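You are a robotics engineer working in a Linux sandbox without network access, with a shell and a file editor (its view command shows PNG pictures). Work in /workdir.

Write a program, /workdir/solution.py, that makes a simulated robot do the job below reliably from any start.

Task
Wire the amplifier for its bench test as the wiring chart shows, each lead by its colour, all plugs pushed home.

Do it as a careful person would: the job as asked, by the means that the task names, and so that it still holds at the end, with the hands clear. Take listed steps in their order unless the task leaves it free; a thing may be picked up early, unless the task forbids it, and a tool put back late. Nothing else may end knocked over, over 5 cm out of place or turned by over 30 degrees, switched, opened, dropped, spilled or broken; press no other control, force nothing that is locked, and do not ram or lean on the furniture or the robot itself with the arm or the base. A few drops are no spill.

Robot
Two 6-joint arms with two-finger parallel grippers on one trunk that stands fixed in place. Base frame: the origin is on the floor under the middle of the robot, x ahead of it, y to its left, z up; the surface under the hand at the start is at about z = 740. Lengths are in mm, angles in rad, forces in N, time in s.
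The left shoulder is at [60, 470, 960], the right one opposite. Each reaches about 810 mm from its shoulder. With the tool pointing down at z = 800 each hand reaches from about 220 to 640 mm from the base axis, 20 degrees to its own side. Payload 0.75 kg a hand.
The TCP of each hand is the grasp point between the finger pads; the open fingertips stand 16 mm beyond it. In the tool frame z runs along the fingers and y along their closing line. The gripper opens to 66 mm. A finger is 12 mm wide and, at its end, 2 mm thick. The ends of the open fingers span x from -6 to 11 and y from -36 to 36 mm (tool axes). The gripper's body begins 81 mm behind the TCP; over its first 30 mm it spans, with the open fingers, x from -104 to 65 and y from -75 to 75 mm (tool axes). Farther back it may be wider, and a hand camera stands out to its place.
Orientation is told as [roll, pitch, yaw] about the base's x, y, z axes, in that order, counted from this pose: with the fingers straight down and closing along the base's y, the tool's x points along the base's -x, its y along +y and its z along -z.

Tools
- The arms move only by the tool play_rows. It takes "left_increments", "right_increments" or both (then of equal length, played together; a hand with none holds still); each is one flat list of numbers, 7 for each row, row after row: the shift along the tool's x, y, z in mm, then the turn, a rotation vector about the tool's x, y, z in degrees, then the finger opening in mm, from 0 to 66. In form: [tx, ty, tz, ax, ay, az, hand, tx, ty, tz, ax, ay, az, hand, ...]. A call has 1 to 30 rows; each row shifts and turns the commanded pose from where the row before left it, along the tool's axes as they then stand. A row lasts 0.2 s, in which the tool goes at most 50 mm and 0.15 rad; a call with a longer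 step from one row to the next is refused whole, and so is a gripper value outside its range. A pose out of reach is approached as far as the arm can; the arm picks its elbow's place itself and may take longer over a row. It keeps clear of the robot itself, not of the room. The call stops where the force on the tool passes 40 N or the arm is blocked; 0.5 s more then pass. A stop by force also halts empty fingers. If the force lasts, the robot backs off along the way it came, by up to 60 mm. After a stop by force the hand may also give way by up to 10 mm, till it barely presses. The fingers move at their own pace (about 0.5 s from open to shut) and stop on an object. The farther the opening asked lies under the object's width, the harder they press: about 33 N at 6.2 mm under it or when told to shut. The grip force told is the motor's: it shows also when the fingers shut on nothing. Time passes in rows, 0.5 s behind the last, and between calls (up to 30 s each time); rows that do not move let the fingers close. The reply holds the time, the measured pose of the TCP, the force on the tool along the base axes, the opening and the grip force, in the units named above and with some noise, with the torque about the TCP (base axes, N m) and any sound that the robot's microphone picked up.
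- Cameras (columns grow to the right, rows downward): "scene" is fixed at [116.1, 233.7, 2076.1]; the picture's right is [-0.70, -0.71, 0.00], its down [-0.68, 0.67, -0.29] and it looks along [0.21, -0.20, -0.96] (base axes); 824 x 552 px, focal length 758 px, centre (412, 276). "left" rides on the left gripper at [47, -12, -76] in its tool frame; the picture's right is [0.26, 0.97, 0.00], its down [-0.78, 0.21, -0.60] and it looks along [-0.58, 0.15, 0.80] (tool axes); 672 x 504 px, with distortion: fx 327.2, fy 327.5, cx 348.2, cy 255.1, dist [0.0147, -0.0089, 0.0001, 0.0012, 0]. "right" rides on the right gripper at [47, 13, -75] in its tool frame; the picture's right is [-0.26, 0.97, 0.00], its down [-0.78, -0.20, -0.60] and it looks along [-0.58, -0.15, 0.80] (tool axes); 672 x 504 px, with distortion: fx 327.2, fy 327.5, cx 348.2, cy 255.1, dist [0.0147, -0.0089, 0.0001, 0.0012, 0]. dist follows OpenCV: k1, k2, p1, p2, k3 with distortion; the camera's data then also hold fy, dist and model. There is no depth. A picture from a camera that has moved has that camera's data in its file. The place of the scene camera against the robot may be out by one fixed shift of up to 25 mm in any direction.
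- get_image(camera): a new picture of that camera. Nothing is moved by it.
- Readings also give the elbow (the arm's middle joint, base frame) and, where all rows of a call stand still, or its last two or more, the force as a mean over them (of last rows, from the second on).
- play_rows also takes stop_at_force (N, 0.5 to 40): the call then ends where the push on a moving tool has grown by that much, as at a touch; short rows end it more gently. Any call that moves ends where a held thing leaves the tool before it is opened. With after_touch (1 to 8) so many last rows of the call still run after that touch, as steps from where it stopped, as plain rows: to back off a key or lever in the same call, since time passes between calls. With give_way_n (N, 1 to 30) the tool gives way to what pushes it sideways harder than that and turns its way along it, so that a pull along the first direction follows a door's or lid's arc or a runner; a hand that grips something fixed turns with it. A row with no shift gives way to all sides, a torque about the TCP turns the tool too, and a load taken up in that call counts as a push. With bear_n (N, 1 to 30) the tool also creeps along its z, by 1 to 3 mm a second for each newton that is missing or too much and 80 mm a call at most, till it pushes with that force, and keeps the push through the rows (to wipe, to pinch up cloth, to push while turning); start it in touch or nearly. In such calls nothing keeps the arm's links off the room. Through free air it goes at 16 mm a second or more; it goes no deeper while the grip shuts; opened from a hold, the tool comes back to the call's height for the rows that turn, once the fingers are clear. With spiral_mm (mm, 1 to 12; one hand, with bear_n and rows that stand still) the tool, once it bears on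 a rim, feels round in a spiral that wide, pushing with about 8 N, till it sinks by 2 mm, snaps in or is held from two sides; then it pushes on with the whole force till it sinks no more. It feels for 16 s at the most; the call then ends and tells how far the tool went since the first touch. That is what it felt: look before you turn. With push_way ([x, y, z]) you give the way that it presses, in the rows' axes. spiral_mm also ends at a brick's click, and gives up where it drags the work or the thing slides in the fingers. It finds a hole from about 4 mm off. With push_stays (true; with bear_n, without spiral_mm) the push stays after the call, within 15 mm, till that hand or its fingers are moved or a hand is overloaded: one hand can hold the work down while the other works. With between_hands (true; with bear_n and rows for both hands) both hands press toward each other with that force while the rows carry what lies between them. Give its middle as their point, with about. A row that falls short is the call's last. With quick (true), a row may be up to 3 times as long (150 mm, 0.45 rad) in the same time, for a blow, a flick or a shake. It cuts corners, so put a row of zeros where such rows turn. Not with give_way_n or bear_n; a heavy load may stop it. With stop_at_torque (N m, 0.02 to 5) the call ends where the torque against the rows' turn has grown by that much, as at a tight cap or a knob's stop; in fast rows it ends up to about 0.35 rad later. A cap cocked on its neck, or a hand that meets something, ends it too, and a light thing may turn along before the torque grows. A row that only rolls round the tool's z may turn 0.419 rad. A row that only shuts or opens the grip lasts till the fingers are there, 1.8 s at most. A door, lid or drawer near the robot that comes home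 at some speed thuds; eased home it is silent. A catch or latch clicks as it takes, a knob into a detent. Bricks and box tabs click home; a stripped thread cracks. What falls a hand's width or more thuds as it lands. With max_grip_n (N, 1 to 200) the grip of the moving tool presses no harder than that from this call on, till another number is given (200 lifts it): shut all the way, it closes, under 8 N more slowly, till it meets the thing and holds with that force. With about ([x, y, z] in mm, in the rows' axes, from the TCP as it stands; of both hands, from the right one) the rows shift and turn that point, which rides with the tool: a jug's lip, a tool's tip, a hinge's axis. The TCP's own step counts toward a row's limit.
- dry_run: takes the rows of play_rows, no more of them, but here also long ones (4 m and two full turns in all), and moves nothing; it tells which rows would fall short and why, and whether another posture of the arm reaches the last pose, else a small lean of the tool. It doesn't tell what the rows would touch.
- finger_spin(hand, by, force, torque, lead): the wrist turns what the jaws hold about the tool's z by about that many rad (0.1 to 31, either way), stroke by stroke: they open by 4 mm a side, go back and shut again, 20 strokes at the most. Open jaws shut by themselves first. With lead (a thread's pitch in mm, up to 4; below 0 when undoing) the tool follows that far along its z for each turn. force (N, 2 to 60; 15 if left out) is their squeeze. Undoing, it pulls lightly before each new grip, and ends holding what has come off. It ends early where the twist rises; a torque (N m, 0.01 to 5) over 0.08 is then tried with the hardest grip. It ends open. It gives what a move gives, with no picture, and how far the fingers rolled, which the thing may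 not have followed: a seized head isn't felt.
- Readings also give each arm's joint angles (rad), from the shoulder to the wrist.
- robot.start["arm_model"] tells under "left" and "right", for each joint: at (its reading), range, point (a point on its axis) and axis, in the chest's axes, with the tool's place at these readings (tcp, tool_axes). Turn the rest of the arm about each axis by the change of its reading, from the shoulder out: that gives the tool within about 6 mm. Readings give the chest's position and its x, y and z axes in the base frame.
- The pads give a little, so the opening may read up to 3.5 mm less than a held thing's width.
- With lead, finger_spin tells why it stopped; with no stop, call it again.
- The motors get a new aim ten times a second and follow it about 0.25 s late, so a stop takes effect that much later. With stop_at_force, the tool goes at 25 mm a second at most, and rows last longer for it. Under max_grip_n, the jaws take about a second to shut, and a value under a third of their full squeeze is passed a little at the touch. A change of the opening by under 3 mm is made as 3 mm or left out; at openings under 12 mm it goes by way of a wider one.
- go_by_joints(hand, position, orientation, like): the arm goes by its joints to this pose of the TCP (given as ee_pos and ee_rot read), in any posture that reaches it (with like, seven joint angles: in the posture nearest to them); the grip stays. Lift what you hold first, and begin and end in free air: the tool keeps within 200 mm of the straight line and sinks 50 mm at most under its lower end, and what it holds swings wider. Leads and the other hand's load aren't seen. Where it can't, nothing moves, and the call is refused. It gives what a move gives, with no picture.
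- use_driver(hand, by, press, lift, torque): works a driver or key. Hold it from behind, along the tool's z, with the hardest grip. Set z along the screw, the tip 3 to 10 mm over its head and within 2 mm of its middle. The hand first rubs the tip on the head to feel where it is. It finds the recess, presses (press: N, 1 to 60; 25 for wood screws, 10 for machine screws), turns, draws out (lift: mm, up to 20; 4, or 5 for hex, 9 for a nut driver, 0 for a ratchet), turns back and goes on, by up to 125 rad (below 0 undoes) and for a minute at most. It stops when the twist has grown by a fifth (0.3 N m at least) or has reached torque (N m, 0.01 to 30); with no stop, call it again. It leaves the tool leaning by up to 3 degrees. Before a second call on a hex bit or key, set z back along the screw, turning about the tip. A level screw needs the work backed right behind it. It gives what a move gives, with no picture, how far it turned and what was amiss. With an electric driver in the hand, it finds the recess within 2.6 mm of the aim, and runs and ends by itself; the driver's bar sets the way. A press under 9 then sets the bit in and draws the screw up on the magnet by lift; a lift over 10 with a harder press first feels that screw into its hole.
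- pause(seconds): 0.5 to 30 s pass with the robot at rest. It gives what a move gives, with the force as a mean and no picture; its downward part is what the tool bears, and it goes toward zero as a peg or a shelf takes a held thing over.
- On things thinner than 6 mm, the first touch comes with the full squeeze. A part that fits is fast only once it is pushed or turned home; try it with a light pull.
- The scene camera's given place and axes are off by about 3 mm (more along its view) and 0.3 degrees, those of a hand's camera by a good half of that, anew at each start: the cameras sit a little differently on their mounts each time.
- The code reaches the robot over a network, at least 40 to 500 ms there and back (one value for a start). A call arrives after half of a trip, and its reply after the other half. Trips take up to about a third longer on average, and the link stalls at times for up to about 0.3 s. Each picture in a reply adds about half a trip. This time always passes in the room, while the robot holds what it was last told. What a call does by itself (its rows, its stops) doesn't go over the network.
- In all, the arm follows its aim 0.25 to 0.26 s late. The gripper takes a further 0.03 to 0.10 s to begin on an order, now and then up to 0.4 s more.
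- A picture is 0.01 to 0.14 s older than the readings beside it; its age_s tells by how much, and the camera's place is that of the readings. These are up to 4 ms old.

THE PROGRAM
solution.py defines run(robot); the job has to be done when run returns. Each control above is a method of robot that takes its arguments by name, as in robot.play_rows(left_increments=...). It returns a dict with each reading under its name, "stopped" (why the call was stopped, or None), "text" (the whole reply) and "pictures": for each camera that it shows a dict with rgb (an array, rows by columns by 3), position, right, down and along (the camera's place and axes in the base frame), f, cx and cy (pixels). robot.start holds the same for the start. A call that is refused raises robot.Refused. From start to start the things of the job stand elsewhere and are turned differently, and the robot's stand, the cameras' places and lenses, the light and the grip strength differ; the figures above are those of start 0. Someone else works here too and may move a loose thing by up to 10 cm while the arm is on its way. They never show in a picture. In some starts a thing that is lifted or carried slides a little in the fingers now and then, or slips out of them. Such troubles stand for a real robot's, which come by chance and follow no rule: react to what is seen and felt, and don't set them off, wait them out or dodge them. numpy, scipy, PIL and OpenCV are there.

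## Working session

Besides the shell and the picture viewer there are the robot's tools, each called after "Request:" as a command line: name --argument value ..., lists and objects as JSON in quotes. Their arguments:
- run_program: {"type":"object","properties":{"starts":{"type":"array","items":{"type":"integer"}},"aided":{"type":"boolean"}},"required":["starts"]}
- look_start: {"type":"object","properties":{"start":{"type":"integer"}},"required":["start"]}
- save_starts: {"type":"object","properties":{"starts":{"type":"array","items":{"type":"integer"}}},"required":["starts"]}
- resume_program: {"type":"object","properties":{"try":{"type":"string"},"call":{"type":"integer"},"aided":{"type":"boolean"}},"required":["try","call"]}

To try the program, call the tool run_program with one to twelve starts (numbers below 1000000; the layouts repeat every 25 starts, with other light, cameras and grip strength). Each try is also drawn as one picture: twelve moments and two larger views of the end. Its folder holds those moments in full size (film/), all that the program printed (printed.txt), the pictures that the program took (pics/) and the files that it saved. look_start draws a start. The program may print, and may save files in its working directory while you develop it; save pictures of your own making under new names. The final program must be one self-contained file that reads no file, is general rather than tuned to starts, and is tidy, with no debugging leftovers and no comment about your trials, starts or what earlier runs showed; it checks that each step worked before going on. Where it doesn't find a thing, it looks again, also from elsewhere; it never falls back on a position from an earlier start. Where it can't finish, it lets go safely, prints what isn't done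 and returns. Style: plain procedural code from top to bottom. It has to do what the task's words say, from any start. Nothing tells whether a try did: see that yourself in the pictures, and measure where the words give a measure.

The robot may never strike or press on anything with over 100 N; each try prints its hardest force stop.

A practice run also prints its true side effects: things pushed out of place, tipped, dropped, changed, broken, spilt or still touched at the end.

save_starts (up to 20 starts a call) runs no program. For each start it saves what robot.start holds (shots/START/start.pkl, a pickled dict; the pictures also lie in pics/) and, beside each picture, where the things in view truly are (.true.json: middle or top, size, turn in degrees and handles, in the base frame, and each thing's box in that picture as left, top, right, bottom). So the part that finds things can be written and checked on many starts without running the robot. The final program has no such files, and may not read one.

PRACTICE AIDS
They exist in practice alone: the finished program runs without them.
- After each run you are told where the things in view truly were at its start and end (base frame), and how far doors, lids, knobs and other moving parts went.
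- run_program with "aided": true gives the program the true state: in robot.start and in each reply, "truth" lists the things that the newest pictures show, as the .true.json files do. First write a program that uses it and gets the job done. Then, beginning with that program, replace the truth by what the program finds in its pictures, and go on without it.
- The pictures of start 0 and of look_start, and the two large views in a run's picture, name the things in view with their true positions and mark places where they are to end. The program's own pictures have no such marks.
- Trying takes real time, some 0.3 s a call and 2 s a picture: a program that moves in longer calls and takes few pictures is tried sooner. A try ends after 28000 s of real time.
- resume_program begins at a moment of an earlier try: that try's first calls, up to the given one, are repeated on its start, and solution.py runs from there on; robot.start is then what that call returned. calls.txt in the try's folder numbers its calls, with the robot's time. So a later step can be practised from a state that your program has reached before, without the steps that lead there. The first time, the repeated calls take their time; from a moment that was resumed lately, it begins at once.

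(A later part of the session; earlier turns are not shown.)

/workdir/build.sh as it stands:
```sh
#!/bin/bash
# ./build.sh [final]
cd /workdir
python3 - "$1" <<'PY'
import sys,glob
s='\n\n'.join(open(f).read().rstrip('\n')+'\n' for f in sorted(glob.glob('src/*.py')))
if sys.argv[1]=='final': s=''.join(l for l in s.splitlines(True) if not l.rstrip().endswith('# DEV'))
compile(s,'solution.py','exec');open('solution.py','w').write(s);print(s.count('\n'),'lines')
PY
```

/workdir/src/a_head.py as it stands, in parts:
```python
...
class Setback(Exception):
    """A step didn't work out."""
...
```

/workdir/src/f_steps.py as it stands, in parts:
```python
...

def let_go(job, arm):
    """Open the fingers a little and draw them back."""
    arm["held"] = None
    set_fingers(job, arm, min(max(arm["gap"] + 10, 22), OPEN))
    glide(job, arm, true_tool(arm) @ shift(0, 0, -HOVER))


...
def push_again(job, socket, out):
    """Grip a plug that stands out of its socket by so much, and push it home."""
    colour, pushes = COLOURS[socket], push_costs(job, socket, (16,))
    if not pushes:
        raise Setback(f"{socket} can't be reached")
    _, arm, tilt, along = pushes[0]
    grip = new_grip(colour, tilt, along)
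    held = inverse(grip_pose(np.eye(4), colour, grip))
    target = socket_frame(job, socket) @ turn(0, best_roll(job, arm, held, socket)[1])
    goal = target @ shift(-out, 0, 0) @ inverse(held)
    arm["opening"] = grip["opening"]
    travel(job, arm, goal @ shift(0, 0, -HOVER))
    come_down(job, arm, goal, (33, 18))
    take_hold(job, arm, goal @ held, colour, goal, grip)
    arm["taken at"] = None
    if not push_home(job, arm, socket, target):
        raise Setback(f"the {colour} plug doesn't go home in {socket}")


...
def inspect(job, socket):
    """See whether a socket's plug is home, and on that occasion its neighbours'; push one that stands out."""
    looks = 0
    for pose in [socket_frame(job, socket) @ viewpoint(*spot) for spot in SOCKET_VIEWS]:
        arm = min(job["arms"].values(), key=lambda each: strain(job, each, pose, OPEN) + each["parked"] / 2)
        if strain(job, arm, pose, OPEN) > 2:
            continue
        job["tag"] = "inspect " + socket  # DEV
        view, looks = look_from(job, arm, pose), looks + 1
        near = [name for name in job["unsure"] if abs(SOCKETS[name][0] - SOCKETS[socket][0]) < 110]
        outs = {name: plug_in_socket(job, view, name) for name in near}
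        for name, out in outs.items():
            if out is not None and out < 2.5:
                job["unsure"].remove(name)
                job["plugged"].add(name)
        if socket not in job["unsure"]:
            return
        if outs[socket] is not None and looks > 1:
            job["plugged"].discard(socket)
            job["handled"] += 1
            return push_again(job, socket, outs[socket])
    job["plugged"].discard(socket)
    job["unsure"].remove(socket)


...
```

```bash
cd /workdir && grep -v "miss\|tips\|marks\|  pin" runs/018_start23/trace.txt | cut -c1-200 | sed 's/array//g'; cat runs/018_start23/printed.txt
```

```text
     c1 r t=677 [350.5  10.6 805.2] q [104  93 114  -9  83 259] lag [ 10 -45 -12  12  13  -5] F [9.8, 10.7, -4.9] gap 12.4  
   way 0 straight 6
     c2 r t=680 [365.2 -82.1 830.3] q [ 84  66 157  26  59 166] lag [0 0 0 0 0 0] F [7.6, 10.5, -3.1] gap 12.4  stopped in row 7 (right hand): the force on the tool passed its limit at 40 N (the readi
!! setback stopped in row 7 (right hand): the force on the tool passed its limit at 40 N (the readings are from after the stop); the commanded pose is now the measured one
     c3 r t=681 [365.7 -77.5 832.9] q [ 85  66 157  26  58 167] lag [  0 -23  -6   0  14  -5] F [5.7, 6.8, -4.7] gap 12.4  
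   way 0 straight 6
     c4 r t=683 [351.1 -22.9 814.9] q [100  82 132  -7  74 254] lag [  2  -5 -15   0   5   1] F [-5.6, -8.6, 2.1] gap 12.4  
     c5 r t=684 [359.1 -17.5 780.3] q [100  92 128  -7  69 255] lag [ -6 -10 -13   0  -5  -3] F [-5.2, -8.2, 2.5] gap 12.4  
     c6 r t=685 [363.8 -14.6 767.1] q [ 99  96 125  -7  68 254] lag [ -4 -14  -5  -2 -10  -1] F [-5.8, -8.7, 3.3] gap 12.4  
     c7 r t=686 [365.7 -12.2 764.6] q [ 99  96 125  -7  66 254] lag [ -3  -6 -10  -4   1   0] F [-2.1, -2.5, 2.8] gap 12.4  
   off [ 1.8  1.5 -2.1]
     c8 r t=688 [364.9 -13.2 763.7] q [ 99  96 125  -7  66 254] lag [ -4  -6 -14  -3   2  -2] F [-3.0, -3.4, 0.0] gap 22.4  
     c9 r t=690 [353.7 -22.  814.2] q [100  83 131  -6  73 254] lag [  4 -50   9  -3   0   1] F [6.3, 9.0, -4.1] gap 22.4  
   way 0 straight 13
     c10 r t=693 [ 250.6 -241.8  985.6] q [ 94  -4 189 -12 122  98] lag [ -1 -26   0   0   3 -11] F [4.8, 6.1, 1.0] gap 65.9  
   PIC 0 scan
   found blue [([367.4, -13.4, 744.8, -94. ])]
== direct blue CH3 inf False
== relay 5.38 ('right', {'tilt': -10, 'along': 25, 'roll': -12, 'flip': 0, 'height': 1.0, 'opening': 20.7}, ([ 390. , -240. ,  744.8,  -94. ]), 'crowd 0.27')
   way 0 straight 14
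     c11 r t=699 [380.6 -22.1 809.6] q [ 85 107  85  28 126 239] lag [ -1  -5 -19   3   4  11] F [-10.3, -11.0, 0.3] gap 20.8  
   PIC 1 hover blue
   hover [ 1.6 -1.2  0.6 -4.6  1.3  0.5]
   crowding 0.07 more -0.20
     c12 r t=701 [375.6 -17.4 791.3] q [ 86 108  89  30 118 237] lag [ 4 -5 -2  9 -4 -3] F [2.9, 0.9, 3.0] gap 20.8  
     c13 r t=702 [371.4 -16.1 773.7] q [ 86 112  90  31 116 237] lag [  4 -10   0   8 -10  -4] F [-2.9, -4.5, 2.7] gap 20.8  
   off [-1.2 -0.4  2. ]
   PIC 2 near blue
   near [-0.   0.   0.2  0.3  0.5 -0.1] agree 0.96 [365.9 -14.9 745.9] [-0.4  1.4]
     c14 r t=704 [371.5 -12.9 768.7] q [ 86 112  90  32 113 236] lag [  4 -10   5   7  -7  -3] F [2.5, 2.3, 2.5] gap 20.8  
     c15 r t=705 [369.6 -12.7 763.5] q [ 87 113  91  32 112 235] lag [ 4 -6 -1  7 -4  1] F [2.0, 0.5, 3.1] gap 20.8  
     c16 r t=706 [367.7 -12.3 758.1] q [ 87 114  91  32 111 236] lag [ 3 -9 -1  7 -8  1] F [-1.3, -1.7, 3.2] gap 20.8  
   off [-0.5 -0.9  0.7]
     c17 r t=707 [367.6 -12.  757.3] q [ 87 114  91  32 111 236] lag [ 3 -7 -7  5  2  2] F [2.7, 2.4, 4.6] gap 12.2  
   crossed
     c18 r t=710 [380.9  16.2 808. ] q [ 88 120  61  29 134 245] lag [ -3 -51 -14   0   5   5] F [-1.6, -1.0, -5.2] gap 12.2  
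   way 0 straight 10
     c19 r t=713 [ 406.9 -244.6  812.6] q [ 45  70 155  29 103 192] lag [ -2 -45  12   0 -10  -1] F [9.7, 5.6, -4.1] gap 12.2  
     c20 r t=714 [ 395.5 -240.5  779.2] q [ 47  75 160  31  94 191] lag [ 2 -3  3  7 -5 -4] F [1.9, 0.5, 3.8] gap 12.2  
     c21 r t=716 [ 393.4 -238.9  765.6] q [ 48  78 160  32  90 190] lag [ 3  0 -1  8 -4 -3] F [1.8, 0.7, 3.3] gap 12.2  
     c22 r t=717 [ 393.1 -236.9  758.5] q [ 48  80 160  33  88 190] lag [  4  -2 -15   1  -1   1] F [-6.3, -4.3, 4.9] gap 12.2  
   off [ 0.1 -0.1  0.4]
     c23 r t=718 [ 393.3 -236.8  758.5] q [ 48  80 160  33  88 190] lag [  4  -2 -14   1  -1   0] F [-0.1, -0.9, -0.3] gap 22.1  
     c24 r t=720 [ 405.7 -244.1  813.4] q [ 45  69 156  30 102 193] lag [ -4 -44  -6  -2   3   0] F [-1.9, -0.7, -6.2] gap 22.1  
   way 0 straight 14
     c25 r t=724 [ 248.3 -243.3  983.9] q [ 94  -4 190 -11 122  97] lag [  4 -22  -1   0   0  -3] F [5.6, 5.7, 0.7] gap 65.9  
   PIC 3 scan
   found blue [([ 396.7, -221.7,  744.6,  -96.5])]
== direct blue CH3 0.92 ('right', {'tilt': 20, 'along': 16, 'roll': 0, 'flip': 0, 'height': 1.0, 'opening': 23.7}, 'crowd 0.00')
   way 0 straight 14
     c26 r t=728 [ 398.6 -201.7  807.4] q [ 76  86 129 -21 130 252] lag [ -2  -5 -11   1   3   7] F [-6.9, -6.8, 1.1] gap 23.8  
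   PIC 4 hover blue
   hover [ 0.6 -1.9  1.5 -3.4  0.9 -0.5]
   crowding 0.00 more 0.00
     c27 r t=730 [ 395.8 -210.1  789. ] q [ 75  87 135 -22 122 253] lag [-4 -7  2 -2 -6  7] F [1.1, 2.2, 2.7] gap 23.8  
     c28 r t=731 [ 396.1 -214.1  776. ] q [ 74  88 137 -22 118 253] lag [-2 -7  7 -8 -7  9] F [1.7, 2.1, 2.4] gap 23.8  
   off [ 1.4  0.4 -0.9]
   PIC 5 near blue
   near [-0.6  0.   0.3 -0.5  0.8 -0.1] agree 1.00 [ 394.9 -221.5  746.7] [-1.6 -0.6]
     c29 r t=733 [ 395.  -218.2  767.2] q [ 73  89 139 -22 114 254] lag [-3 -9  3 -3 -3  2] F [1.6, 2.1, 4.4] gap 23.8  
     c30 r t=734 [ 394.9 -220.   762.8] q [ 73  89 140 -22 112 254] lag [-3 -5 -2 -4  1 -4] F [1.1, 2.1, 3.8] gap 23.8  
     c31 r t=735 [ 395.  -221.5  758.6] q [ 73  90 141 -22 111 254] lag [-2 -6 -1 -4  0 -3] F [1.7, 2.4, 3.4] gap 23.8  
   off [-0.2  0.   0.5]
     c32 r t=736 [ 395.4 -222.   758.7] q [ 73  90 141 -23 111 254] lag [-2 -6 -1  0  0 -3] F [-2.1, -0.5, 5.0] gap 11.9  
     c33 r t=738 [ 394.9 -203.7  807.4] q [ 75  84 133 -20 126 253] lag [  0 -40 -16   3   9  -6] F [0.2, -1.8, -5.5] gap 11.9  
   PIC 6 held CH3
   held [ 0.9  0.1  0.1  1.6 -1.1  0.2] agree 0.81 first 0.81
   roll 10.0 0.6238265697577365
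   way 1 straight 21
     c34 r t=744 [ 485.  -135.1  824.2] q [ 69  80 135 -12  67  79] lag [  0  -6 -16  -3  -4   0] F [-7.6, -5.5, 2.3] gap 11.9  
     c35 r t=745 [ 497.  -133.5  793.6] q [ 67  88 131 -13  61  78] lag [ -1  -6 -13   1  -5  -2] F [-7.0, -5.1, 3.6] gap 11.9  
     c36 r t=746 [ 505.7 -133.1  789.6] q [ 66  91 127 -12  63  76] lag [  0 -10  -6  -2  -4   4] F [-8.8, -5.8, 1.6] gap 11.9  
     c37 r t=747 [ 510.5 -133.3  789.8] q [ 66  92 125 -11  64  75] lag [ -3  -6 -14   4   1  -4] F [-9.0, -6.7, 2.2] gap 11.9  
   PIC 7 close CH3
   held [-0.1  0.   0.   0.  -0.1 -0.3] agree 0.81 first 0.81
   socket 0.9811063 [ 0.  -0.2 -0.1]
     c38 r t=749 [ 516.1 -133.3  789.6] q [ 65  94 122 -11  65  74] lag [ -3  -7 -12   6   0  -6] F [-9.7, -6.3, 1.8] gap 11.9  
     c39 r t=750 [ 520.7 -133.2  790. ] q [ 64  94 120 -10  66  73] lag [-2 -9 -7  4 -2 -4] F [-9.4, -6.3, 1.3] gap 11.9  
     c40 r t=751 [ 522.9 -133.3  789. ] q [ 64  95 119 -10  67  72] lag [ -3 -10  -8   8  -4  -8] F [-9.4, -6.6, 1.7] gap 11.9  
     c41 r t=752 [ 526.1 -133.5  789.8] q [ 64  96 117 -10  67  72] lag [ -2 -10  -6   7  -5  -7] F [-10.8, -6.7, 1.3] gap 11.9  
     c42 r t=753 [ 529.1 -133.2  790.2] q [ 63  96 116  -9  67  70] lag [ -4 -10  -8  -4  -2   3] F [-10.7, -5.9, 1.3] gap 11.9  
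     c43 r t=754 [ 530.8 -132.8  790.1] q [ 63  97 115  -9  68  70] lag [ -8 -10  -8   3  -8  -7] F [-13.5, -7.7, 4.5] gap 11.9  
     c44 r t=755 [ 531.8 -132.9  790.3] q [ 63  97 114  -8  69  70] lag [ -8  -9  -9  -1 -10  -5] F [-15.9, -9.6, 4.5] gap 11.9  
     c45 r t=756 [ 534.8 -132.6  790.2] q [ 63  98 114  -8  69  69] lag [-12 -12 -10  -2 -11  -6] F [-7.6, -2.4, 3.5] gap 11.9  
     c46 r t=758 [ 535.3 -132.6  790.1] q [ 63  98 113  -8  69  69] lag [-15  -7 -19  -1  -4  -9] F [-18.3, -9.0, 4.1] gap 11.9  
     c47 r t=759 [ 536.  -133.   789.9] q [ 62  98 113  -8  70  69] lag [-19 -11 -16  -6 -15  -3] F [-21.1, -9.1, 4.5] gap 11.9  
     c48 r t=760 [ 536.5 -133.   790. ] q [ 62  98 112  -8  70  68] lag [-25 -12 -20 -11 -17  -4] F [-19.3, -5.1, 5.1] gap 11.9  
     c49 r t=761 [ 539.  -132.8  790.2] q [ 62  99 112  -7  69  68] lag [-29 -14 -22 -16 -11   0] F [-13.0, -0.4, 1.3] gap 11.9  
     c50 r t=762 [ 541.3 -132.9  789.9] q [ 62  99 111  -7  69  67] lag [-29 -14 -23 -15 -11   0] F [-24.2, -7.8, 0.9] gap 11.9 snap 
     c51 r t=763 [ 541.3 -133.   789.9] q [ 62  99 111  -7  69  67] lag [ -5  -7 -15  -3   3   4] F [-1.5, 1.2, 6.8] gap 11.9  
   HOME CH3
     c52 r t=765 [ 541.4 -133.   789.9] q [ 62  99 111  -7  69  68] lag [ -6  -7 -15   2   3   0] F [0.9, 0.9, -0.2] gap 21.9  
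     c53 r t=767 [ 523.3 -142.3  836. ] q [ 62  85 120  -7  74  68] lag [  2 -48   5   3   3   3] F [10.0, 6.9, -4.8] gap 21.9  
   way 0 straight 11
     c54 r t=770 [ 289.1 -399.2 1007.5] q [ 28 -32 205   2 123  -9] lag [ -7 -19   9   4  -3  -5] F [7.0, 3.7, 1.6] gap 21.9  
stopped in row 7 (right hand): the force on the tool passed its limit at 40 N (the readings are from after the stop); the commanded pose is now the measured one
```

View /workdir/runs/018_start23/film.png

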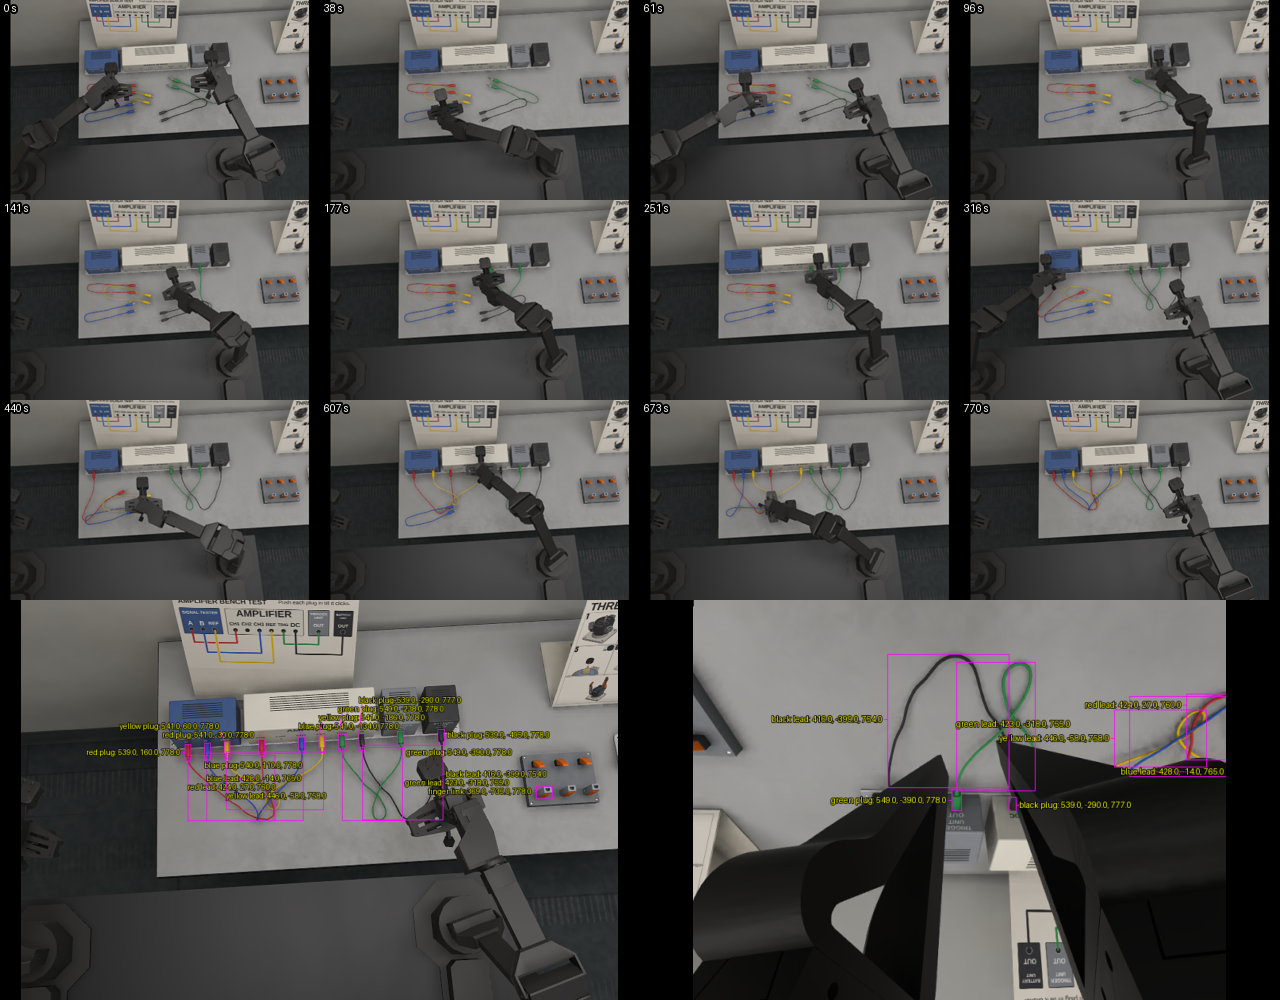

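```bash
cd /workdir && cat > dev/t26.py <<'EOF'
import re,glob,numpy as np,collections
D=collections.defaultdict(list)
for d in sorted(glob.glob('runs/01[345]*')+glob.glob('runs/019*')+glob.glob('runs/02*')):
    tag=''
    for l in open(d+'/trace.txt'):
        if 'PIC' in l: tag=l.strip()
        m=re.search(r'in socket (.*?) \[(.*?)\] agree (.*)',l)
        if m:
            v=[float(x) for x in m[2].split()]
            if float(m[3])>0.4 and np.hypot(*v[1:])<4: D[m[1]].append((-v[0],float(m[3]),d[5:],tag))
for k,v in D.items():
    x=np.array([a[0] for a in v]);print(k,len(x),np.percentile(x,[0,5,50,95,100]).round(1))
al=sorted([(a,k) for k,v in D.items() for a in v],reverse=True)
for a in al[:25]: print(a)
print(np.percentile([a[0][1] for a in al],[0,1,5,25,50]))
EOF
python3 dev/t26.py; grep -n "HOME tester A" -B8 runs/015_start23/trace.txt | grep "pin \|HOME" | cut -c1-120
```

```text
tester A 27 [-2.2 -0.5 -0.1  0.7  0.8]
tester B 28 [-2.4 -1.5 -0.   0.6  0.8]
tester REF 28 [-1.8 -1.  -0.2  0.7  0.8]
CH1 29 [-0.8 -0.4  0.   2.4  3.2]
CH3 27 [-1.  -0.9  0.1  0.8  1.1]
DC 28 [-0.6 -0.4  0.3  1.   1. ]
REF 28 [-1.1 -0.9 -0.5  0.8  0.9]
TRIG 27 [-0.8 -0.6 -0.3  0.7  0.8]
battery OUT 28 [-1.  -0.8  0.   0.8  1.1]
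trigger OUT 28 [-0.7 -0.7 -0.3  0.4  1. ]
((3.2, 1.0, '015_start23', 'PIC 93 inspect CH1'), 'CH1')
((3.1, 1.0, '015_start23', 'PIC 94 inspect CH1'), 'CH1')
((1.3, 1.0, '014_start11', 'PIC 76 inspect CH1'), 'CH1')
((1.1, 1.0, '015_start17', 'PIC 87 inspect CH1'), 'CH1')
((1.1, 1.0, '014_start8', 'PIC 84 inspect trigger OUT'), 'battery OUT')
((1.1, 0.96, '014_start13', 'PIC 83 inspect CH1'), 'CH3')
((1.0, 1.0, '015_start27', 'PIC 86 inspect REF'), 'DC')
((1.0, 1.0, '015_start22', 'PIC 79 inspect REF'), 'DC')
((1.0, 0.99, '015_start26', 'PIC 81 inspect REF'), 'DC')
((1.0, 0.94, '014_start14', 'PIC 80 inspect REF'), 'DC')
((1.0, 0.83, '014_start15', 'PIC 205 inspect trigger OUT'), 'trigger OUT')
((0.9, 1.0, '015_start18', 'PIC 71 inspect CH1'), 'CH1')
((0.9, 0.99, '014_start10', 'PIC 80 inspect CH1'), 'CH1')
((0.9, 0.95, '014_start13', 'PIC 84 inspect REF'), 'REF')
((0.8, 1.0, '015_start33', 'PIC 85 inspect trigger OUT'), 'battery OUT')
((0.8, 1.0, '015_start22', 'PIC 79 inspect REF'), 'TRIG')
((0.8, 1.0, '015_start21', 'PIC 75 inspect REF'), 'REF')
((0.8, 0.99, '015_start26', 'PIC 79 inspect tester A'), 'tester A')
((0.8, 0.99, '015_start24', 'PIC 74 inspect REF'), 'REF')
((0.8, 0.99, '014_start8', 'PIC 82 inspect CH1'), 'CH3')
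((0.8, 0.98, '014_start14', 'PIC 78 inspect tester A'), 'tester A')
((0.8, 0.96, '015_start15', 'PIC 83 inspect tester A'), 'tester B')
((0.8, 0.92, '014_start11', 'PIC 76 inspect CH1'), 'CH3')
((0.8, 0.85, '015_start15', 'PIC 83 inspect tester A'), 'tester REF')
((0.7, 1.0, '015_start27', 'PIC 86 inspect REF'), 'TRIG')
[0.54   0.6231 0.7285 0.94   0.99  ]
651-        pin [10.9 -0.4 -1.6] [0.1 0.5 0.1] 15.7
654-        pin [14.9  0.2  0.8] [ 0.4  0.6 -0.2] 19.0
657-        pin [14.7  0.2  0.9] [ 0.2 -0.1 -0.1] 2.0
658:   HOME tester A
1570-        pin [12.4 -0.1  0. ] [0.  0.4 0.1] 12.399999999999999
1573-        pin [14.5 -0.1 -0.3] [ 0.1 -0.   0. ] 12.399999999999999
1576-        pin [14.3 -0.2 -0.1] [ 0.1 -0.1 -0.1] 2.0
1577:   HOME tester A
```

```bash
cd /workdir && python3 - <<'EOF'
def sub(f,a,b,n=1):
    s=open(f).read(); assert s.count(a)==n,(f,a,s.count(a)); open(f,'w').write(s.replace(a,b))
F='src/f_steps.py'
sub(F,'out < 2.5:','out < 1.7:')
sub(F,'''        raise Setback(f"the {colour} plug doesn't go home in {socket}")
''','''        let_go(job, arm)
''')
sub(F,'''"""Grip a plug that stands out of its socket by so much, and push it home."""''','''"""Grip a plug that stands out of its socket by so much, and push it in; the next look tells if it is home."""''')
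EOF
./build.sh && rm -rf bak/src019 && cp -r src bak/src019
```

```text
1583 lines
```

Request:
run_program --starts '[28,29,30,31,32,34,35,36,37,38,47,48]'

```text
start 28: the program ran to its end; ended at 637 s after 445 calls; force stops 0; side effects: none; picture: runs/019_start28/film.png
truly, at the start (base frame, mm): red lead middle [449.0, 199.0, 743.0]; red plug middle [527.0, 85.0, 746.0], turned 37.0 degrees; red plug middle [493.0, 68.0, 746.0], turned -163.0 degrees; blue lead middle [368.0, 58.0, 743.0]; blue plug middle [468.0, -37.0, 746.0], turned 45.0 degrees; blue plug middle [438.0, -61.0, 746.0], turned 45.0 degrees; yellow lead middle [310.0, 139.0, 744.0]; yellow plug middle [306.0, 1.0, 746.0], turned 170.0 degrees; yellow plug middle [272.0, 7.0, 746.0], turned 129.0 degrees; green lead middle [504.0, -310.0, 743.0]; green plug middle [491.0, -165.0, 747.0], turned 19.0 degrees; green plug middle [454.0, -173.0, 747.0], turned -174.0 degrees; black lead middle [312.0, -290.0, 743.0]; black plug middle [346.0, -158.0, 746.0], turned 3.0 degrees; black plug middle [308.0, -154.0, 746.0], turned 163.0 degrees; wiring chart middle [749.0, -102.0, 891.0], turned -87.0 degrees
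truly, at the end (base frame, mm): red lead middle [431.0, 167.0, 757.0]; red plug middle [541.0, 70.0, 778.0], turned 89.0 degrees; red plug middle [541.0, 260.0, 778.0], turned -93.0 degrees; blue lead middle [421.0, 88.0, 756.0]; blue plug middle [541.0, 210.0, 778.0], turned -93.0 degrees; blue plug middle [541.0, -34.0, 778.0], turned -89.0 degrees; yellow lead middle [421.0, 37.0, 759.0]; yellow plug middle [541.0, 160.0, 778.0], turned 97.0 degrees; yellow plug middle [541.0, -86.0, 778.0], turned -88.0 degrees; green lead middle [422.0, -217.0, 755.0]; green plug middle [549.0, -138.0, 778.0], turned 73.0 degrees; green plug middle [549.0, -290.0, 778.0], turned -87.0 degrees; black lead middle [416.0, -294.0, 756.0]; black plug middle [539.0, -395.0, 778.0], turned -88.0 degrees; black plug middle [539.0, -191.0, 778.0], turned -74.0 degrees; finger link middle [369.0, -635.0, 778.0], turned 90.0 degrees
All ten plugs are home.

start 29: the program ran to its end; ended at 735 s after 515 calls; force stops 0; side effects: none; picture: runs/019_start29/film.png
truly, at the start (base frame, mm): red lead middle [514.0, 0.0, 743.0]; red plug middle [519.0, -140.0, 746.0], turned -4.0 degrees; red plug middle [482.0, -131.0, 746.0], turned 157.0 degrees; blue lead middle [412.0, 75.0, 744.0]; blue plug middle [414.0, -64.0, 746.0], turned 166.0 degrees; blue plug middle [377.0, -58.0, 746.0], turned 165.0 degrees; yellow lead middle [371.0, 144.0, 743.0]; yellow plug middle [324.0, 19.0, 746.0], turned 143.0 degrees; yellow plug middle [289.0, 27.0, 746.0], turned 0.0 degrees; green lead middle [515.0, -416.0, 743.0]; green plug middle [500.0, -269.0, 747.0], turned 27.0 degrees; green plug middle [465.0, -282.0, 747.0], turned -166.0 degrees; black lead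 middle [301.0, -442.0, 743.0]; black plug middle [368.0, -324.0, 746.0], turned -12.0 degrees; black plug middle [332.0, -310.0, 746.0], turned 148.0 degrees
truly, at the end (base frame, mm): red lead middle [504.0, 120.0, 752.0]; red plug middle [541.0, 20.0, 778.0], turned 92.0 degrees; red plug middle [540.0, 210.0, 778.0], turned -92.0 degrees; blue lead middle [455.0, 32.0, 757.0]; blue plug middle [541.0, -84.0, 778.0], turned -90.0 degrees; blue plug middle [541.0, 160.0, 778.0], turned -149.0 degrees; yellow lead middle [462.0, -19.0, 761.0]; yellow plug middle [541.0, -136.0, 778.0], turned 91.0 degrees; yellow plug middle [541.0, 110.0, 778.0], turned 150.0 degrees; green lead middle [411.0, -255.0, 755.0]; green plug middle [548.0, -340.0, 778.0], turned -89.0 degrees; green plug middle [549.0, -188.0, 778.0], turned 53.0 degrees; black lead middle [415.0, -345.0, 757.0]; black plug middle [538.0, -445.0, 778.0], turned -84.0 degrees; black plug middle [539.0, -240.0, 777.0], turned -77.0 degrees; finger link middle [369.0, -685.0, 778.0], turned 90.0 degrees
All ten plugs are home.

start 30: the program ran to its end; ended at 903 s after 585 calls; force stops 1, the hardest at 40 N; side effects: none; picture: runs/019_start30/film.png
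truly, at the start (base frame, mm): red lead middle [492.0, 173.0, 743.0]; red plug middle [517.0, 38.0, 746.0], turned 12.0 degrees; red plug middle [479.0, 36.0, 746.0], turned 11.0 degrees; blue lead middle [475.0, 82.0, 743.0]; blue plug middle [517.0, -49.0, 746.0], turned 180.0 degrees; blue plug middle [479.0, -56.0, 746.0], turned 19.0 degrees; yellow lead middle [366.0, 183.0, 743.0]; yellow plug middle [321.0, 53.0, 746.0], turned -17.0 degrees; yellow plug middle [287.0, 70.0, 746.0], turned -17.0 degrees; green lead middle [525.0, -328.0, 743.0]; green plug middle [505.0, -181.0, 747.0], turned 37.0 degrees; green plug middle [473.0, -201.0, 747.0], turned -155.0 degrees; black lead middle [395.0, -440.0, 743.0]; black plug middle [406.0, -305.0, 746.0], turned 13.0 degrees; black plug middle [368.0, -307.0, 746.0], turned 173.0 degrees
truly, at the end (base frame, mm): red lead middle [467.0, 139.0, 759.0]; red plug middle [540.0, 210.0, 778.0], turned 89.0 degrees; red plug middle [541.0, 20.0, 778.0], turned 88.0 degrees; blue lead middle [441.0, 22.0, 762.0]; blue plug middle [541.0, -85.0, 778.0], turned -88.0 degrees; blue plug middle [541.0, 160.0, 778.0], turned 100.0 degrees; yellow lead middle [432.0, -3.0, 764.0]; yellow plug middle [540.0, -136.0, 778.0], turned -89.0 degrees; yellow plug middle [541.0, 110.0, 778.0], turned 94.0 degrees; green lead middle [422.0, -271.0, 754.0]; green plug middle [549.0, -188.0, 778.0], turned 84.0 degrees; green plug middle [548.0, -340.0, 778.0], turned -88.0 degrees; black lead middle [416.0, -345.0, 757.0]; black plug middle [539.0, -445.0, 778.0], turned -90.0 degrees; black plug middle [539.0, -240.0, 778.0], turned -83.0 degrees; finger link middle [368.0, -685.0, 778.0], turned 90.0 degrees
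stopped in row 11 (left hand): the force on the tool passed its limit at 40 N (the readings are from after the stop); the commanded pose is now the measured one
All ten plugs are home.

start 31: the program ran to its end; ended at 747 s after 501 calls; force stops 0; side effects: none; picture: runs/019_start31/film.png
truly, at the start (base frame, mm): red lead middle [448.0, 137.0, 743.0]; red plug middle [508.0, 12.0, 746.0], turned 28.0 degrees; red plug middle [471.0, 1.0, 746.0], turned 173.0 degrees; blue lead middle [474.0, -51.0, 743.0]; blue plug middle [500.0, -179.0, 746.0], turned 134.0 degrees; blue plug middle [469.0, -156.0, 746.0], turned -28.0 degrees; yellow lead middle [390.0, -97.0, 743.0]; yellow plug middle [428.0, -230.0, 746.0], turned 18.0 degrees; yellow plug middle [391.0, -235.0, 746.0], turned 18.0 degrees; green lead middle [515.0, -446.0, 743.0]; green plug middle [514.0, -300.0, 747.0], turned 14.0 degrees; green plug middle [477.0, -305.0, 747.0], turned -179.0 degrees; black lead middle [433.0, -442.0, 743.0]; black plug middle [377.0, -318.0, 746.0], turned 42.0 degrees; black plug middle [345.0, -339.0, 746.0], turned -157.0 degrees
truly, at the end (base frame, mm): red lead middle [442.0, 95.0, 759.0]; red plug middle [541.0, 160.0, 778.0], turned 96.0 degrees; red plug middle [540.0, -30.0, 778.0], turned -91.0 degrees; blue lead middle [495.0, 5.0, 753.0]; blue plug middle [541.0, -134.0, 778.0], turned -95.0 degrees; blue plug middle [541.0, 110.0, 778.0], turned 88.0 degrees; yellow lead middle [445.0, -61.0, 760.0]; yellow plug middle [541.0, -186.0, 778.0], turned 178.0 degrees; yellow plug middle [541.0, 60.0, 778.0], turned -90.0 degrees; green lead middle [477.0, -370.0, 766.0]; green plug middle [549.0, -238.0, 778.0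], turned 90.0 degrees; green plug middle [549.0, -390.0, 778.0], turned -91.0 degrees; black lead middle [432.0, -395.0, 758.0]; black plug middle [538.0, -290.0, 777.0], turned -74.0 degrees; black plug middle [539.0, -495.0, 778.0], turned 86.0 degrees; finger link middle [369.0, -735.0, 778.0], turned 90.0 degrees
the black plug isn't where it was
All ten plugs are home.

start 32: the program ran to its end; ended at 1685 s after 888 calls; force stops 0; side effects: none; picture: runs/019_start32/film.png
truly, at the start (base frame, mm): red lead middle [513.0, -50.0, 743.0]; red plug middle [483.0, -186.0, 746.0], turned -24.0 degrees; red plug middle [451.0, -165.0, 746.0], turned 137.0 degrees; blue lead middle [368.0, 157.0, 743.0]; blue plug middle [383.0, 20.0, 746.0], turned 169.0 degrees; blue plug middle [345.0, 21.0, 746.0], turned 8.0 degrees; yellow lead middle [286.0, 37.0, 743.0]; yellow plug middle [335.0, -92.0, 746.0], turned 23.0 degrees; yellow plug middle [298.0, -101.0, 746.0], turned 23.0 degrees; green lead middle [465.0, -446.0, 743.0]; green plug middle [524.0, -313.0, 747.0], turned -10.0 degrees; green plug middle [488.0, -302.0, 747.0], turned 157.0 degrees; black lead middle [306.0, -378.0, 743.0]; black plug middle [346.0, -248.0, 746.0], turned 0.0 degrees; black plug middle [309.0, -242.0, 746.0], turned 160.0 degrees; wiring chart middle [755.0, -213.0, 891.0], turned -93.0 degrees
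truly, at the end (base frame, mm): red lead middle [495.0, 121.0, 761.0]; red plug middle [540.0, 20.0, 778.0], turned -92.0 degrees; red plug middle [541.0, 210.0, 778.0], turned -90.0 degrees; blue lead middle [491.0, 99.0, 770.0]; blue plug middle [541.0, 160.0, 777.0], turned -174.0 degrees; blue plug middle [540.0, -84.0, 778.0], turned -91.0 degrees; yellow lead middle [438.0, -10.0, 762.0]; yellow plug middle [541.0, -136.0, 778.0], turned -85.0 degrees; yellow plug middle [541.0, 110.0, 778.0], turned 90.0 degrees; green lead middle [467.0, -341.0, 766.0]; green plug middle [549.0, -340.0, 778.0], turned -90.0 degrees; green plug middle [549.0, -188.0, 778.0], turned -89.0 degrees; black lead middle [497.0, -389.0, 756.0]; black plug middle [539.0, -240.0, 778.0], turned -85.0 degrees; black plug middle [539.0, -445.0, 778.0], turned -87.0 degrees; finger link middle [369.0, -685.0, 778.0], turned 90.0 degrees
the black plug isn't where it was
the black plug isn't where it was
the black plug isn't where it was
the black plug isn't where it was
the black plug isn't where it was
the black plug isn't where it was
the black plug isn't where it was
the black plug isn't where it was
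the black plug isn't where it was
the black plug isn't where it was
the black plug isn't where it was
the black plug isn't where it was
the black plug isn't where it was
the black plug isn't where it was
the black plug isn't where it was
the black plug isn't where it was
the black plug isn't where it was
the black plug isn't where it was
the black plug isn't where it was
the black plug isn't where it was
the black plug isn't where it was
the black plug isn't where it was
the black plug isn't where it was
the black plug isn't where it was
the black plug isn't where it was
something is in the fingers' way at the black plug
the black plug isn't where it was
All ten plugs are home.

start 34: the program ran to its end; ended at 688 s after 456 calls; force stops 0; side effects: none; picture: runs/019_start34/film.png
truly, at the start (base frame, mm): red lead middle [437.0, 119.0, 743.0]; red plug middle [427.0, -19.0, 746.0], turned -2.0 degrees; red plug middle [389.0, -11.0, 746.0], turned 158.0 degrees; blue lead middle [332.0, 87.0, 743.0]; blue plug middle [345.0, -50.0, 746.0], turned 168.0 degrees; blue plug middle [307.0, -49.0, 746.0], turned 7.0 degrees; yellow lead middle [282.0, 197.0, 743.0]; yellow plug middle [268.0, 59.0, 746.0], turned -4.0 degrees; yellow plug middle [232.0, 68.0, 746.0], turned -4.0 degrees; green lead middle [352.0, -289.0, 743.0]; green plug middle [406.0, -153.0, 747.0], turned -8.0 degrees; green plug middle [369.0, -144.0, 747.0], turned 160.0 degrees; black lead middle [251.0, -387.0, 743.0]; black plug middle [346.0, -290.0, 746.0], turned -26.0 degrees; black plug middle [316.0, -267.0, 746.0], turned 134.0 degrees; wiring chart middle [694.0, -44.0, 891.0], turned -89.0 degrees
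truly, at the end (base frame, mm): red lead middle [448.0, 199.0, 755.0]; red plug middle [491.0, 70.0, 778.0], turned 88.0 degrees; red plug middle [491.0, 260.0, 778.0], turned -94.0 degrees; blue lead middle [395.0, 89.0, 758.0]; blue plug middle [491.0, -34.0, 778.0], turned 89.0 degrees; blue plug middle [491.0, 210.0, 778.0], turned -90.0 degrees; yellow lead middle [371.0, 37.0, 758.0]; yellow plug middle [491.0, 160.0, 778.0], turned -154.0 degrees; yellow plug middle [491.0, -87.0, 778.0], turned -81.0 degrees; green lead middle [375.0, -258.0, 755.0]; green plug middle [499.0, -290.0, 778.0], turned -89.0 degrees; green plug middle [499.0, -138.0, 778.0], turned 79.0 degrees; black lead middle [380.0, -297.0, 765.0]; black plug middle [489.0, -190.0, 777.0], turned -82.0 degrees; black plug middle [488.0, -395.0, 779.0], turned -95.0 degrees; finger link middle [318.0, -635.0, 778.0], turned 90.0 degrees
All ten plugs are home.

start 35: the program ran to its end; ended at 651 s after 488 calls; force stops 0; side effects: none; picture: runs/019_start35/film.png
truly, at the start (base frame, mm): red lead middle [534.0, 159.0, 743.0]; red plug middle [534.0, 18.0, 746.0], turned 140.0 degrees; red plug middle [503.0, 39.0, 746.0], turned 137.0 degrees; blue lead middle [377.0, 191.0, 743.0]; blue plug middle [417.0, 58.0, 746.0], turned 179.0 degrees; blue plug middle [379.0, 52.0, 746.0], turned 18.0 degrees; yellow lead middle [311.0, 47.0, 743.0]; yellow plug middle [368.0, -79.0, 746.0], turned 26.0 degrees; yellow plug middle [332.0, -89.0, 746.0], turned 26.0 degrees; green lead middle [510.0, -301.0, 743.0]; green plug middle [520.0, -156.0, 747.0], turned 10.0 degrees; green plug middle [482.0, -158.0, 747.0], turned 177.0 degrees; black lead middle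 [423.0, -351.0, 743.0]; black plug middle [371.0, -225.0, 746.0], turned 40.0 degrees; black plug middle [339.0, -244.0, 746.0], turned -160.0 degrees
truly, at the end (base frame, mm): red lead middle [434.0, 114.0, 759.0]; red plug middle [541.0, 20.0, 778.0], turned 90.0 degrees; red plug middle [541.0, 210.0, 778.0], turned 90.0 degrees; blue lead middle [422.0, 37.0, 756.0]; blue plug middle [541.0, 160.0, 778.0], turned -137.0 degrees; blue plug middle [541.0, -84.0, 778.0], turned -90.0 degrees; yellow lead middle [438.0, -12.0, 761.0]; yellow plug middle [541.0, -136.0, 778.0], turned -97.0 degrees; yellow plug middle [541.0, 110.0, 778.0], turned 95.0 degrees; green lead middle [491.0, -323.0, 756.0]; green plug middle [548.0, -188.0, 778.0], turned 113.0 degrees; green plug middle [548.0, -340.0, 778.0], turned -91.0 degrees; black lead middle [492.0, -375.0, 754.0]; black plug middle [538.0, -445.0, 777.0], turned -82.0 degrees; black plug middle [539.0, -240.0, 778.0], turned -93.0 degrees; finger link middle [368.0, -685.0, 778.0], turned 90.0 degrees
All ten plugs are home.

start 36: the program ran to its end; ended at 615 s after 473 calls; force stops 0; side effects: none; picture: runs/019_start36/film.png
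truly, at the start (base frame, mm): red lead middle [517.0, 189.0, 743.0]; red plug middle [526.0, 52.0, 746.0], turned 6.0 degrees; red plug middle [488.0, 55.0, 746.0], turned 166.0 degrees; blue lead middle [412.0, 107.0, 743.0]; blue plug middle [429.0, -30.0, 746.0], turned 169.0 degrees; blue plug middle [391.0, -29.0, 746.0], turned 8.0 degrees; yellow lead middle [280.0, 143.0, 743.0]; yellow plug middle [326.0, 13.0, 746.0], turned 21.0 degrees; yellow plug middle [289.0, 6.0, 746.0], turned 21.0 degrees; green lead middle [506.0, -326.0, 743.0]; green plug middle [462.0, -185.0, 747.0], turned 41.0 degrees; green plug middle [430.0, -206.0, 747.0], turned -153.0 degrees; black lead middle [397.0, -241.0, 743.0]; black plug middle [438.0, -109.0, 746.0], turned 15.0 degrees; black plug middle [401.0, -113.0, 746.0], turned 177.0 degrees; wiring chart middle [746.0, -147.0, 891.0], turned -92.0 degrees
truly, at the end (base frame, mm): red lead middle [428.0, 115.0, 756.0]; red plug middle [541.0, 20.0, 778.0], turned 90.0 degrees; red plug middle [541.0, 210.0, 778.0], turned 94.0 degrees; blue lead middle [440.0, 37.0, 758.0]; blue plug middle [541.0, -84.0, 778.0], turned -94.0 degrees; blue plug middle [541.0, 160.0, 778.0], turned -127.0 degrees; yellow lead middle [421.0, -12.0, 758.0]; yellow plug middle [541.0, 110.0, 778.0], turned 97.0 degrees; yellow plug middle [541.0, -136.0, 777.0], turned -98.0 degrees; green lead middle [430.0, -274.0, 755.0]; green plug middle [549.0, -188.0, 778.0], turned 84.0 degrees; green plug middle [549.0, -340.0, 778.0], turned -89.0 degrees; black lead middle [434.0, -340.0, 753.0]; black plug middle [537.0, -240.0, 777.0], turned -81.0 degrees; black plug middle [538.0, -445.0, 778.0], turned -86.0 degrees; finger link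 middle [368.0, -685.0, 778.0], turned 90.0 degrees
All ten plugs are home.

start 37: the program ran to its end; ended at 867 s after 576 calls; force stops 0; side effects: none; picture: runs/019_start37/film.png
truly, at the start (base frame, mm): red lead middle [523.0, 129.0, 743.0]; red plug middle [511.0, -11.0, 746.0], turned -15.0 degrees; red plug middle [477.0, 5.0, 746.0], turned 145.0 degrees; blue lead middle [452.0, -1.0, 743.0]; blue plug middle [421.0, -137.0, 746.0], turned 134.0 degrees; blue plug middle [391.0, -114.0, 746.0], turned -28.0 degrees; yellow lead middle [290.0, 75.0, 743.0]; yellow plug middle [331.0, -57.0, 746.0], turned 20.0 degrees; yellow plug middle [294.0, -63.0, 746.0], turned 20.0 degrees; green lead middle [529.0, -310.0, 743.0]; green plug middle [531.0, -162.0, 747.0], turned 23.0 degrees; green plug middle [495.0, -173.0, 747.0], turned -170.0 degrees; black lead middle [382.0, -365.0, 743.0]; black plug middle [409.0, -232.0, 746.0], turned 7.0 degrees; black plug middle [371.0, -230.0, 746.0], turned 166.0 degrees
truly, at the end (base frame, mm): red lead middle [496.0, 145.0, 757.0]; red plug middle [541.0, 210.0, 778.0], turned -102.0 degrees; red plug middle [541.0, 20.0, 778.0], turned 87.0 degrees; blue lead middle [422.0, 29.0, 757.0]; blue plug middle [541.0, 160.0, 778.0], turned -100.0 degrees; blue plug middle [541.0, -84.0, 778.0], turned -98.0 degrees; yellow lead middle [438.0, -12.0, 761.0]; yellow plug middle [541.0, -136.0, 778.0], turned -89.0 degrees; yellow plug middle [541.0, 110.0, 778.0], turned 90.0 degrees; green lead middle [435.0, -281.0, 756.0]; green plug middle [549.0, -188.0, 778.0], turned -47.0 degrees; green plug middle [549.0, -340.0, 778.0], turned -89.0 degrees; black lead middle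 [429.0, -343.0, 755.0]; black plug middle [538.0, -241.0, 777.0], turned -79.0 degrees; black plug middle [538.0, -445.0, 777.0], turned -80.0 degrees; finger link middle [368.0, -685.0, 778.0], turned 90.0 degrees
something is in the fingers' way at the blue plug
All ten plugs are home.

start 38: the program ran to its end; ended at 607 s after 479 calls; force stops 0; side effects: none; picture: runs/019_start38/film.png
truly, at the start (base frame, mm): red lead middle [482.0, 172.0, 743.0]; red plug middle [482.0, 34.0, 746.0], turned 2.0 degrees; red plug middle [444.0, 39.0, 746.0], turned 162.0 degrees; blue lead middle [342.0, 184.0, 743.0]; blue plug middle [400.0, 59.0, 746.0], turned -173.0 degrees; blue plug middle [364.0, 48.0, 746.0], turned 26.0 degrees; yellow lead middle [256.0, 45.0, 742.0]; yellow plug middle [350.0, -56.0, 746.0], turned -153.0 degrees; yellow plug middle [319.0, -78.0, 746.0], turned -153.0 degrees; green lead middle [521.0, -286.0, 744.0]; green plug middle [508.0, -140.0, 747.0], turned 32.0 degrees; green plug middle [474.0, -156.0, 747.0], turned -161.0 degrees; black lead middle [408.0, -290.0, 743.0]; black plug middle [390.0, -156.0, 746.0], turned 25.0 degrees; black plug middle [354.0, -166.0, 746.0], turned -175.0 degrees
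truly, at the end (base frame, mm): red lead middle [440.0, 125.0, 759.0]; red plug middle [540.0, 20.0, 778.0], turned 89.0 degrees; red plug middle [541.0, 210.0, 778.0], turned 112.0 degrees; blue lead middle [421.0, 37.0, 757.0]; blue plug middle [541.0, 160.0, 778.0], turned -106.0 degrees; blue plug middle [541.0, -84.0, 778.0], turned -89.0 degrees; yellow lead middle [421.0, -13.0, 759.0]; yellow plug middle [540.0, 110.0, 778.0], turned 95.0 degrees; yellow plug middle [541.0, -136.0, 778.0], turned -88.0 degrees; green lead middle [460.0, -313.0, 757.0]; green plug middle [549.0, -188.0, 778.0], turned -94.0 degrees; green plug middle [549.0, -340.0, 778.0], turned -90.0 degrees; black lead middle [435.0, -347.0, 768.0]; black plug middle [539.0, -445.0, 778.0], turned -87.0 degrees; black plug middle [539.0, -240.0, 778.0], turned 90.0 degrees; finger link middle [369.0, -685.0, 778.0], turned 90.0 degrees
All ten plugs are home.

start 47: the program ran to its end; ended at 536 s after 429 calls; force stops 0; side effects: none; picture: runs/019_start47/film.png
truly, at the start (base frame, mm): red lead middle [442.0, 79.0, 743.0]; red plug middle [473.0, -56.0, 746.0], turned 18.0 degrees; red plug middle [435.0, -59.0, 747.0], turned -51.0 degrees; blue lead middle [438.0, -88.0, 743.0]; blue plug middle [475.0, -221.0, 746.0], turned 171.0 degrees; blue plug middle [437.0, -226.0, 746.0], turned 17.0 degrees; yellow lead middle [252.0, -17.0, 743.0]; yellow plug middle [294.0, -149.0, 746.0], turned 19.0 degrees; yellow plug middle [256.0, -156.0, 746.0], turned 20.0 degrees; green lead middle [496.0, -463.0, 743.0]; green plug middle [471.0, -319.0, 747.0], turned 24.0 degrees; green plug middle [435.0, -330.0, 747.0], turned -169.0 degrees; black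 lead middle [407.0, -374.0, 743.0]; black plug middle [374.0, -242.0, 746.0], turned 32.0 degrees; black plug middle [339.0, -256.0, 746.0], turned -168.0 degrees; wiring chart middle [761.0, -226.0, 891.0], turned -89.0 degrees
truly, at the end (base frame, mm): red lead middle [443.0, 102.0, 757.0]; red plug middle [541.0, 160.0, 778.0], turned 90.0 degrees; red plug middle [540.0, -30.0, 778.0], turned -91.0 degrees; blue lead middle [494.0, 4.0, 762.0]; blue plug middle [541.0, -134.0, 778.0], turned -93.0 degrees; blue plug middle [540.0, 110.0, 778.0], turned 92.0 degrees; yellow lead middle [421.0, -62.0, 758.0]; yellow plug middle [540.0, 60.0, 778.0], turned 91.0 degrees; yellow plug middle [540.0, -186.0, 778.0], turned -96.0 degrees; green lead middle [413.0, -334.0, 756.0]; green plug middle [548.0, -390.0, 778.0], turned 87.0 degrees; green plug middle [549.0, -238.0, 778.0], turned 80.0 degrees; black lead middle [415.0, -396.0, 755.0]; black plug middle [538.0, -495.0, 777.0], turned 72.0 degrees; black plug middle [539.0, -290.0, 777.0], turned -81.0 degrees; finger link middle [369.0, -735.0, 778.0], turned 90.0 degrees
All ten plugs are home.

start 48: the program ran to its end; ended at 612 s after 452 calls; force stops 0; side effects: none; picture: runs/019_start48/film.png
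truly, at the start (base frame, mm): red lead middle [474.0, 102.0, 743.0]; red plug middle [480.0, -36.0, 746.0], turned 5.0 degrees; red plug middle [442.0, -33.0, 746.0], turned 165.0 degrees; blue lead middle [337.0, 114.0, 743.0]; blue plug middle [379.0, -18.0, 746.0], turned -180.0 degrees; blue plug middle [342.0, -24.0, 746.0], turned 20.0 degrees; yellow lead middle [440.0, 21.0, 743.0]; yellow plug middle [421.0, -115.0, 746.0], turned -8.0 degrees; yellow plug middle [385.0, -103.0, 746.0], turned -8.0 degrees; green lead middle [417.0, -380.0, 744.0]; green plug middle [497.0, -254.0, 747.0], turned 150.0 degrees; green plug middle [460.0, -244.0, 747.0], turned 155.0 degrees; black lead middle [346.0, -313.0, 744.0]; black plug middle [326.0, -180.0, 746.0], turned 22.0 degrees; black plug middle [289.0, -189.0, 746.0], turned 25.0 degrees
truly, at the end (base frame, mm): red lead middle [430.0, 22.0, 760.0]; red plug middle [541.0, 160.0, 778.0], turned -175.0 degrees; red plug middle [540.0, -30.0, 778.0], turned 90.0 degrees; blue lead middle [436.0, -7.0, 761.0]; blue plug middle [540.0, -134.0, 778.0], turned -99.0 degrees; blue plug middle [541.0, 110.0, 778.0], turned 93.0 degrees; yellow lead middle [445.0, -60.0, 759.0]; yellow plug middle [540.0, -186.0, 778.0], turned -84.0 degrees; yellow plug middle [541.0, 60.0, 778.0], turned 104.0 degrees; green lead middle [423.0, -318.0, 755.0]; green plug middle [549.0, -238.0, 778.0], turned -91.0 degrees; green plug middle [549.0, -390.0, 778.0], turned -89.0 degrees; black lead middle [415.0, -400.0, 753.0]; black plug middle [537.0, -495.0, 777.0], turned 80.0 degrees; black plug middle [538.0, -290.0, 777.0], turned -83.0 degrees; finger link middle [368.0, -735.0, 778.0], turned 90.0 degrees
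All ten plugs are home.
```

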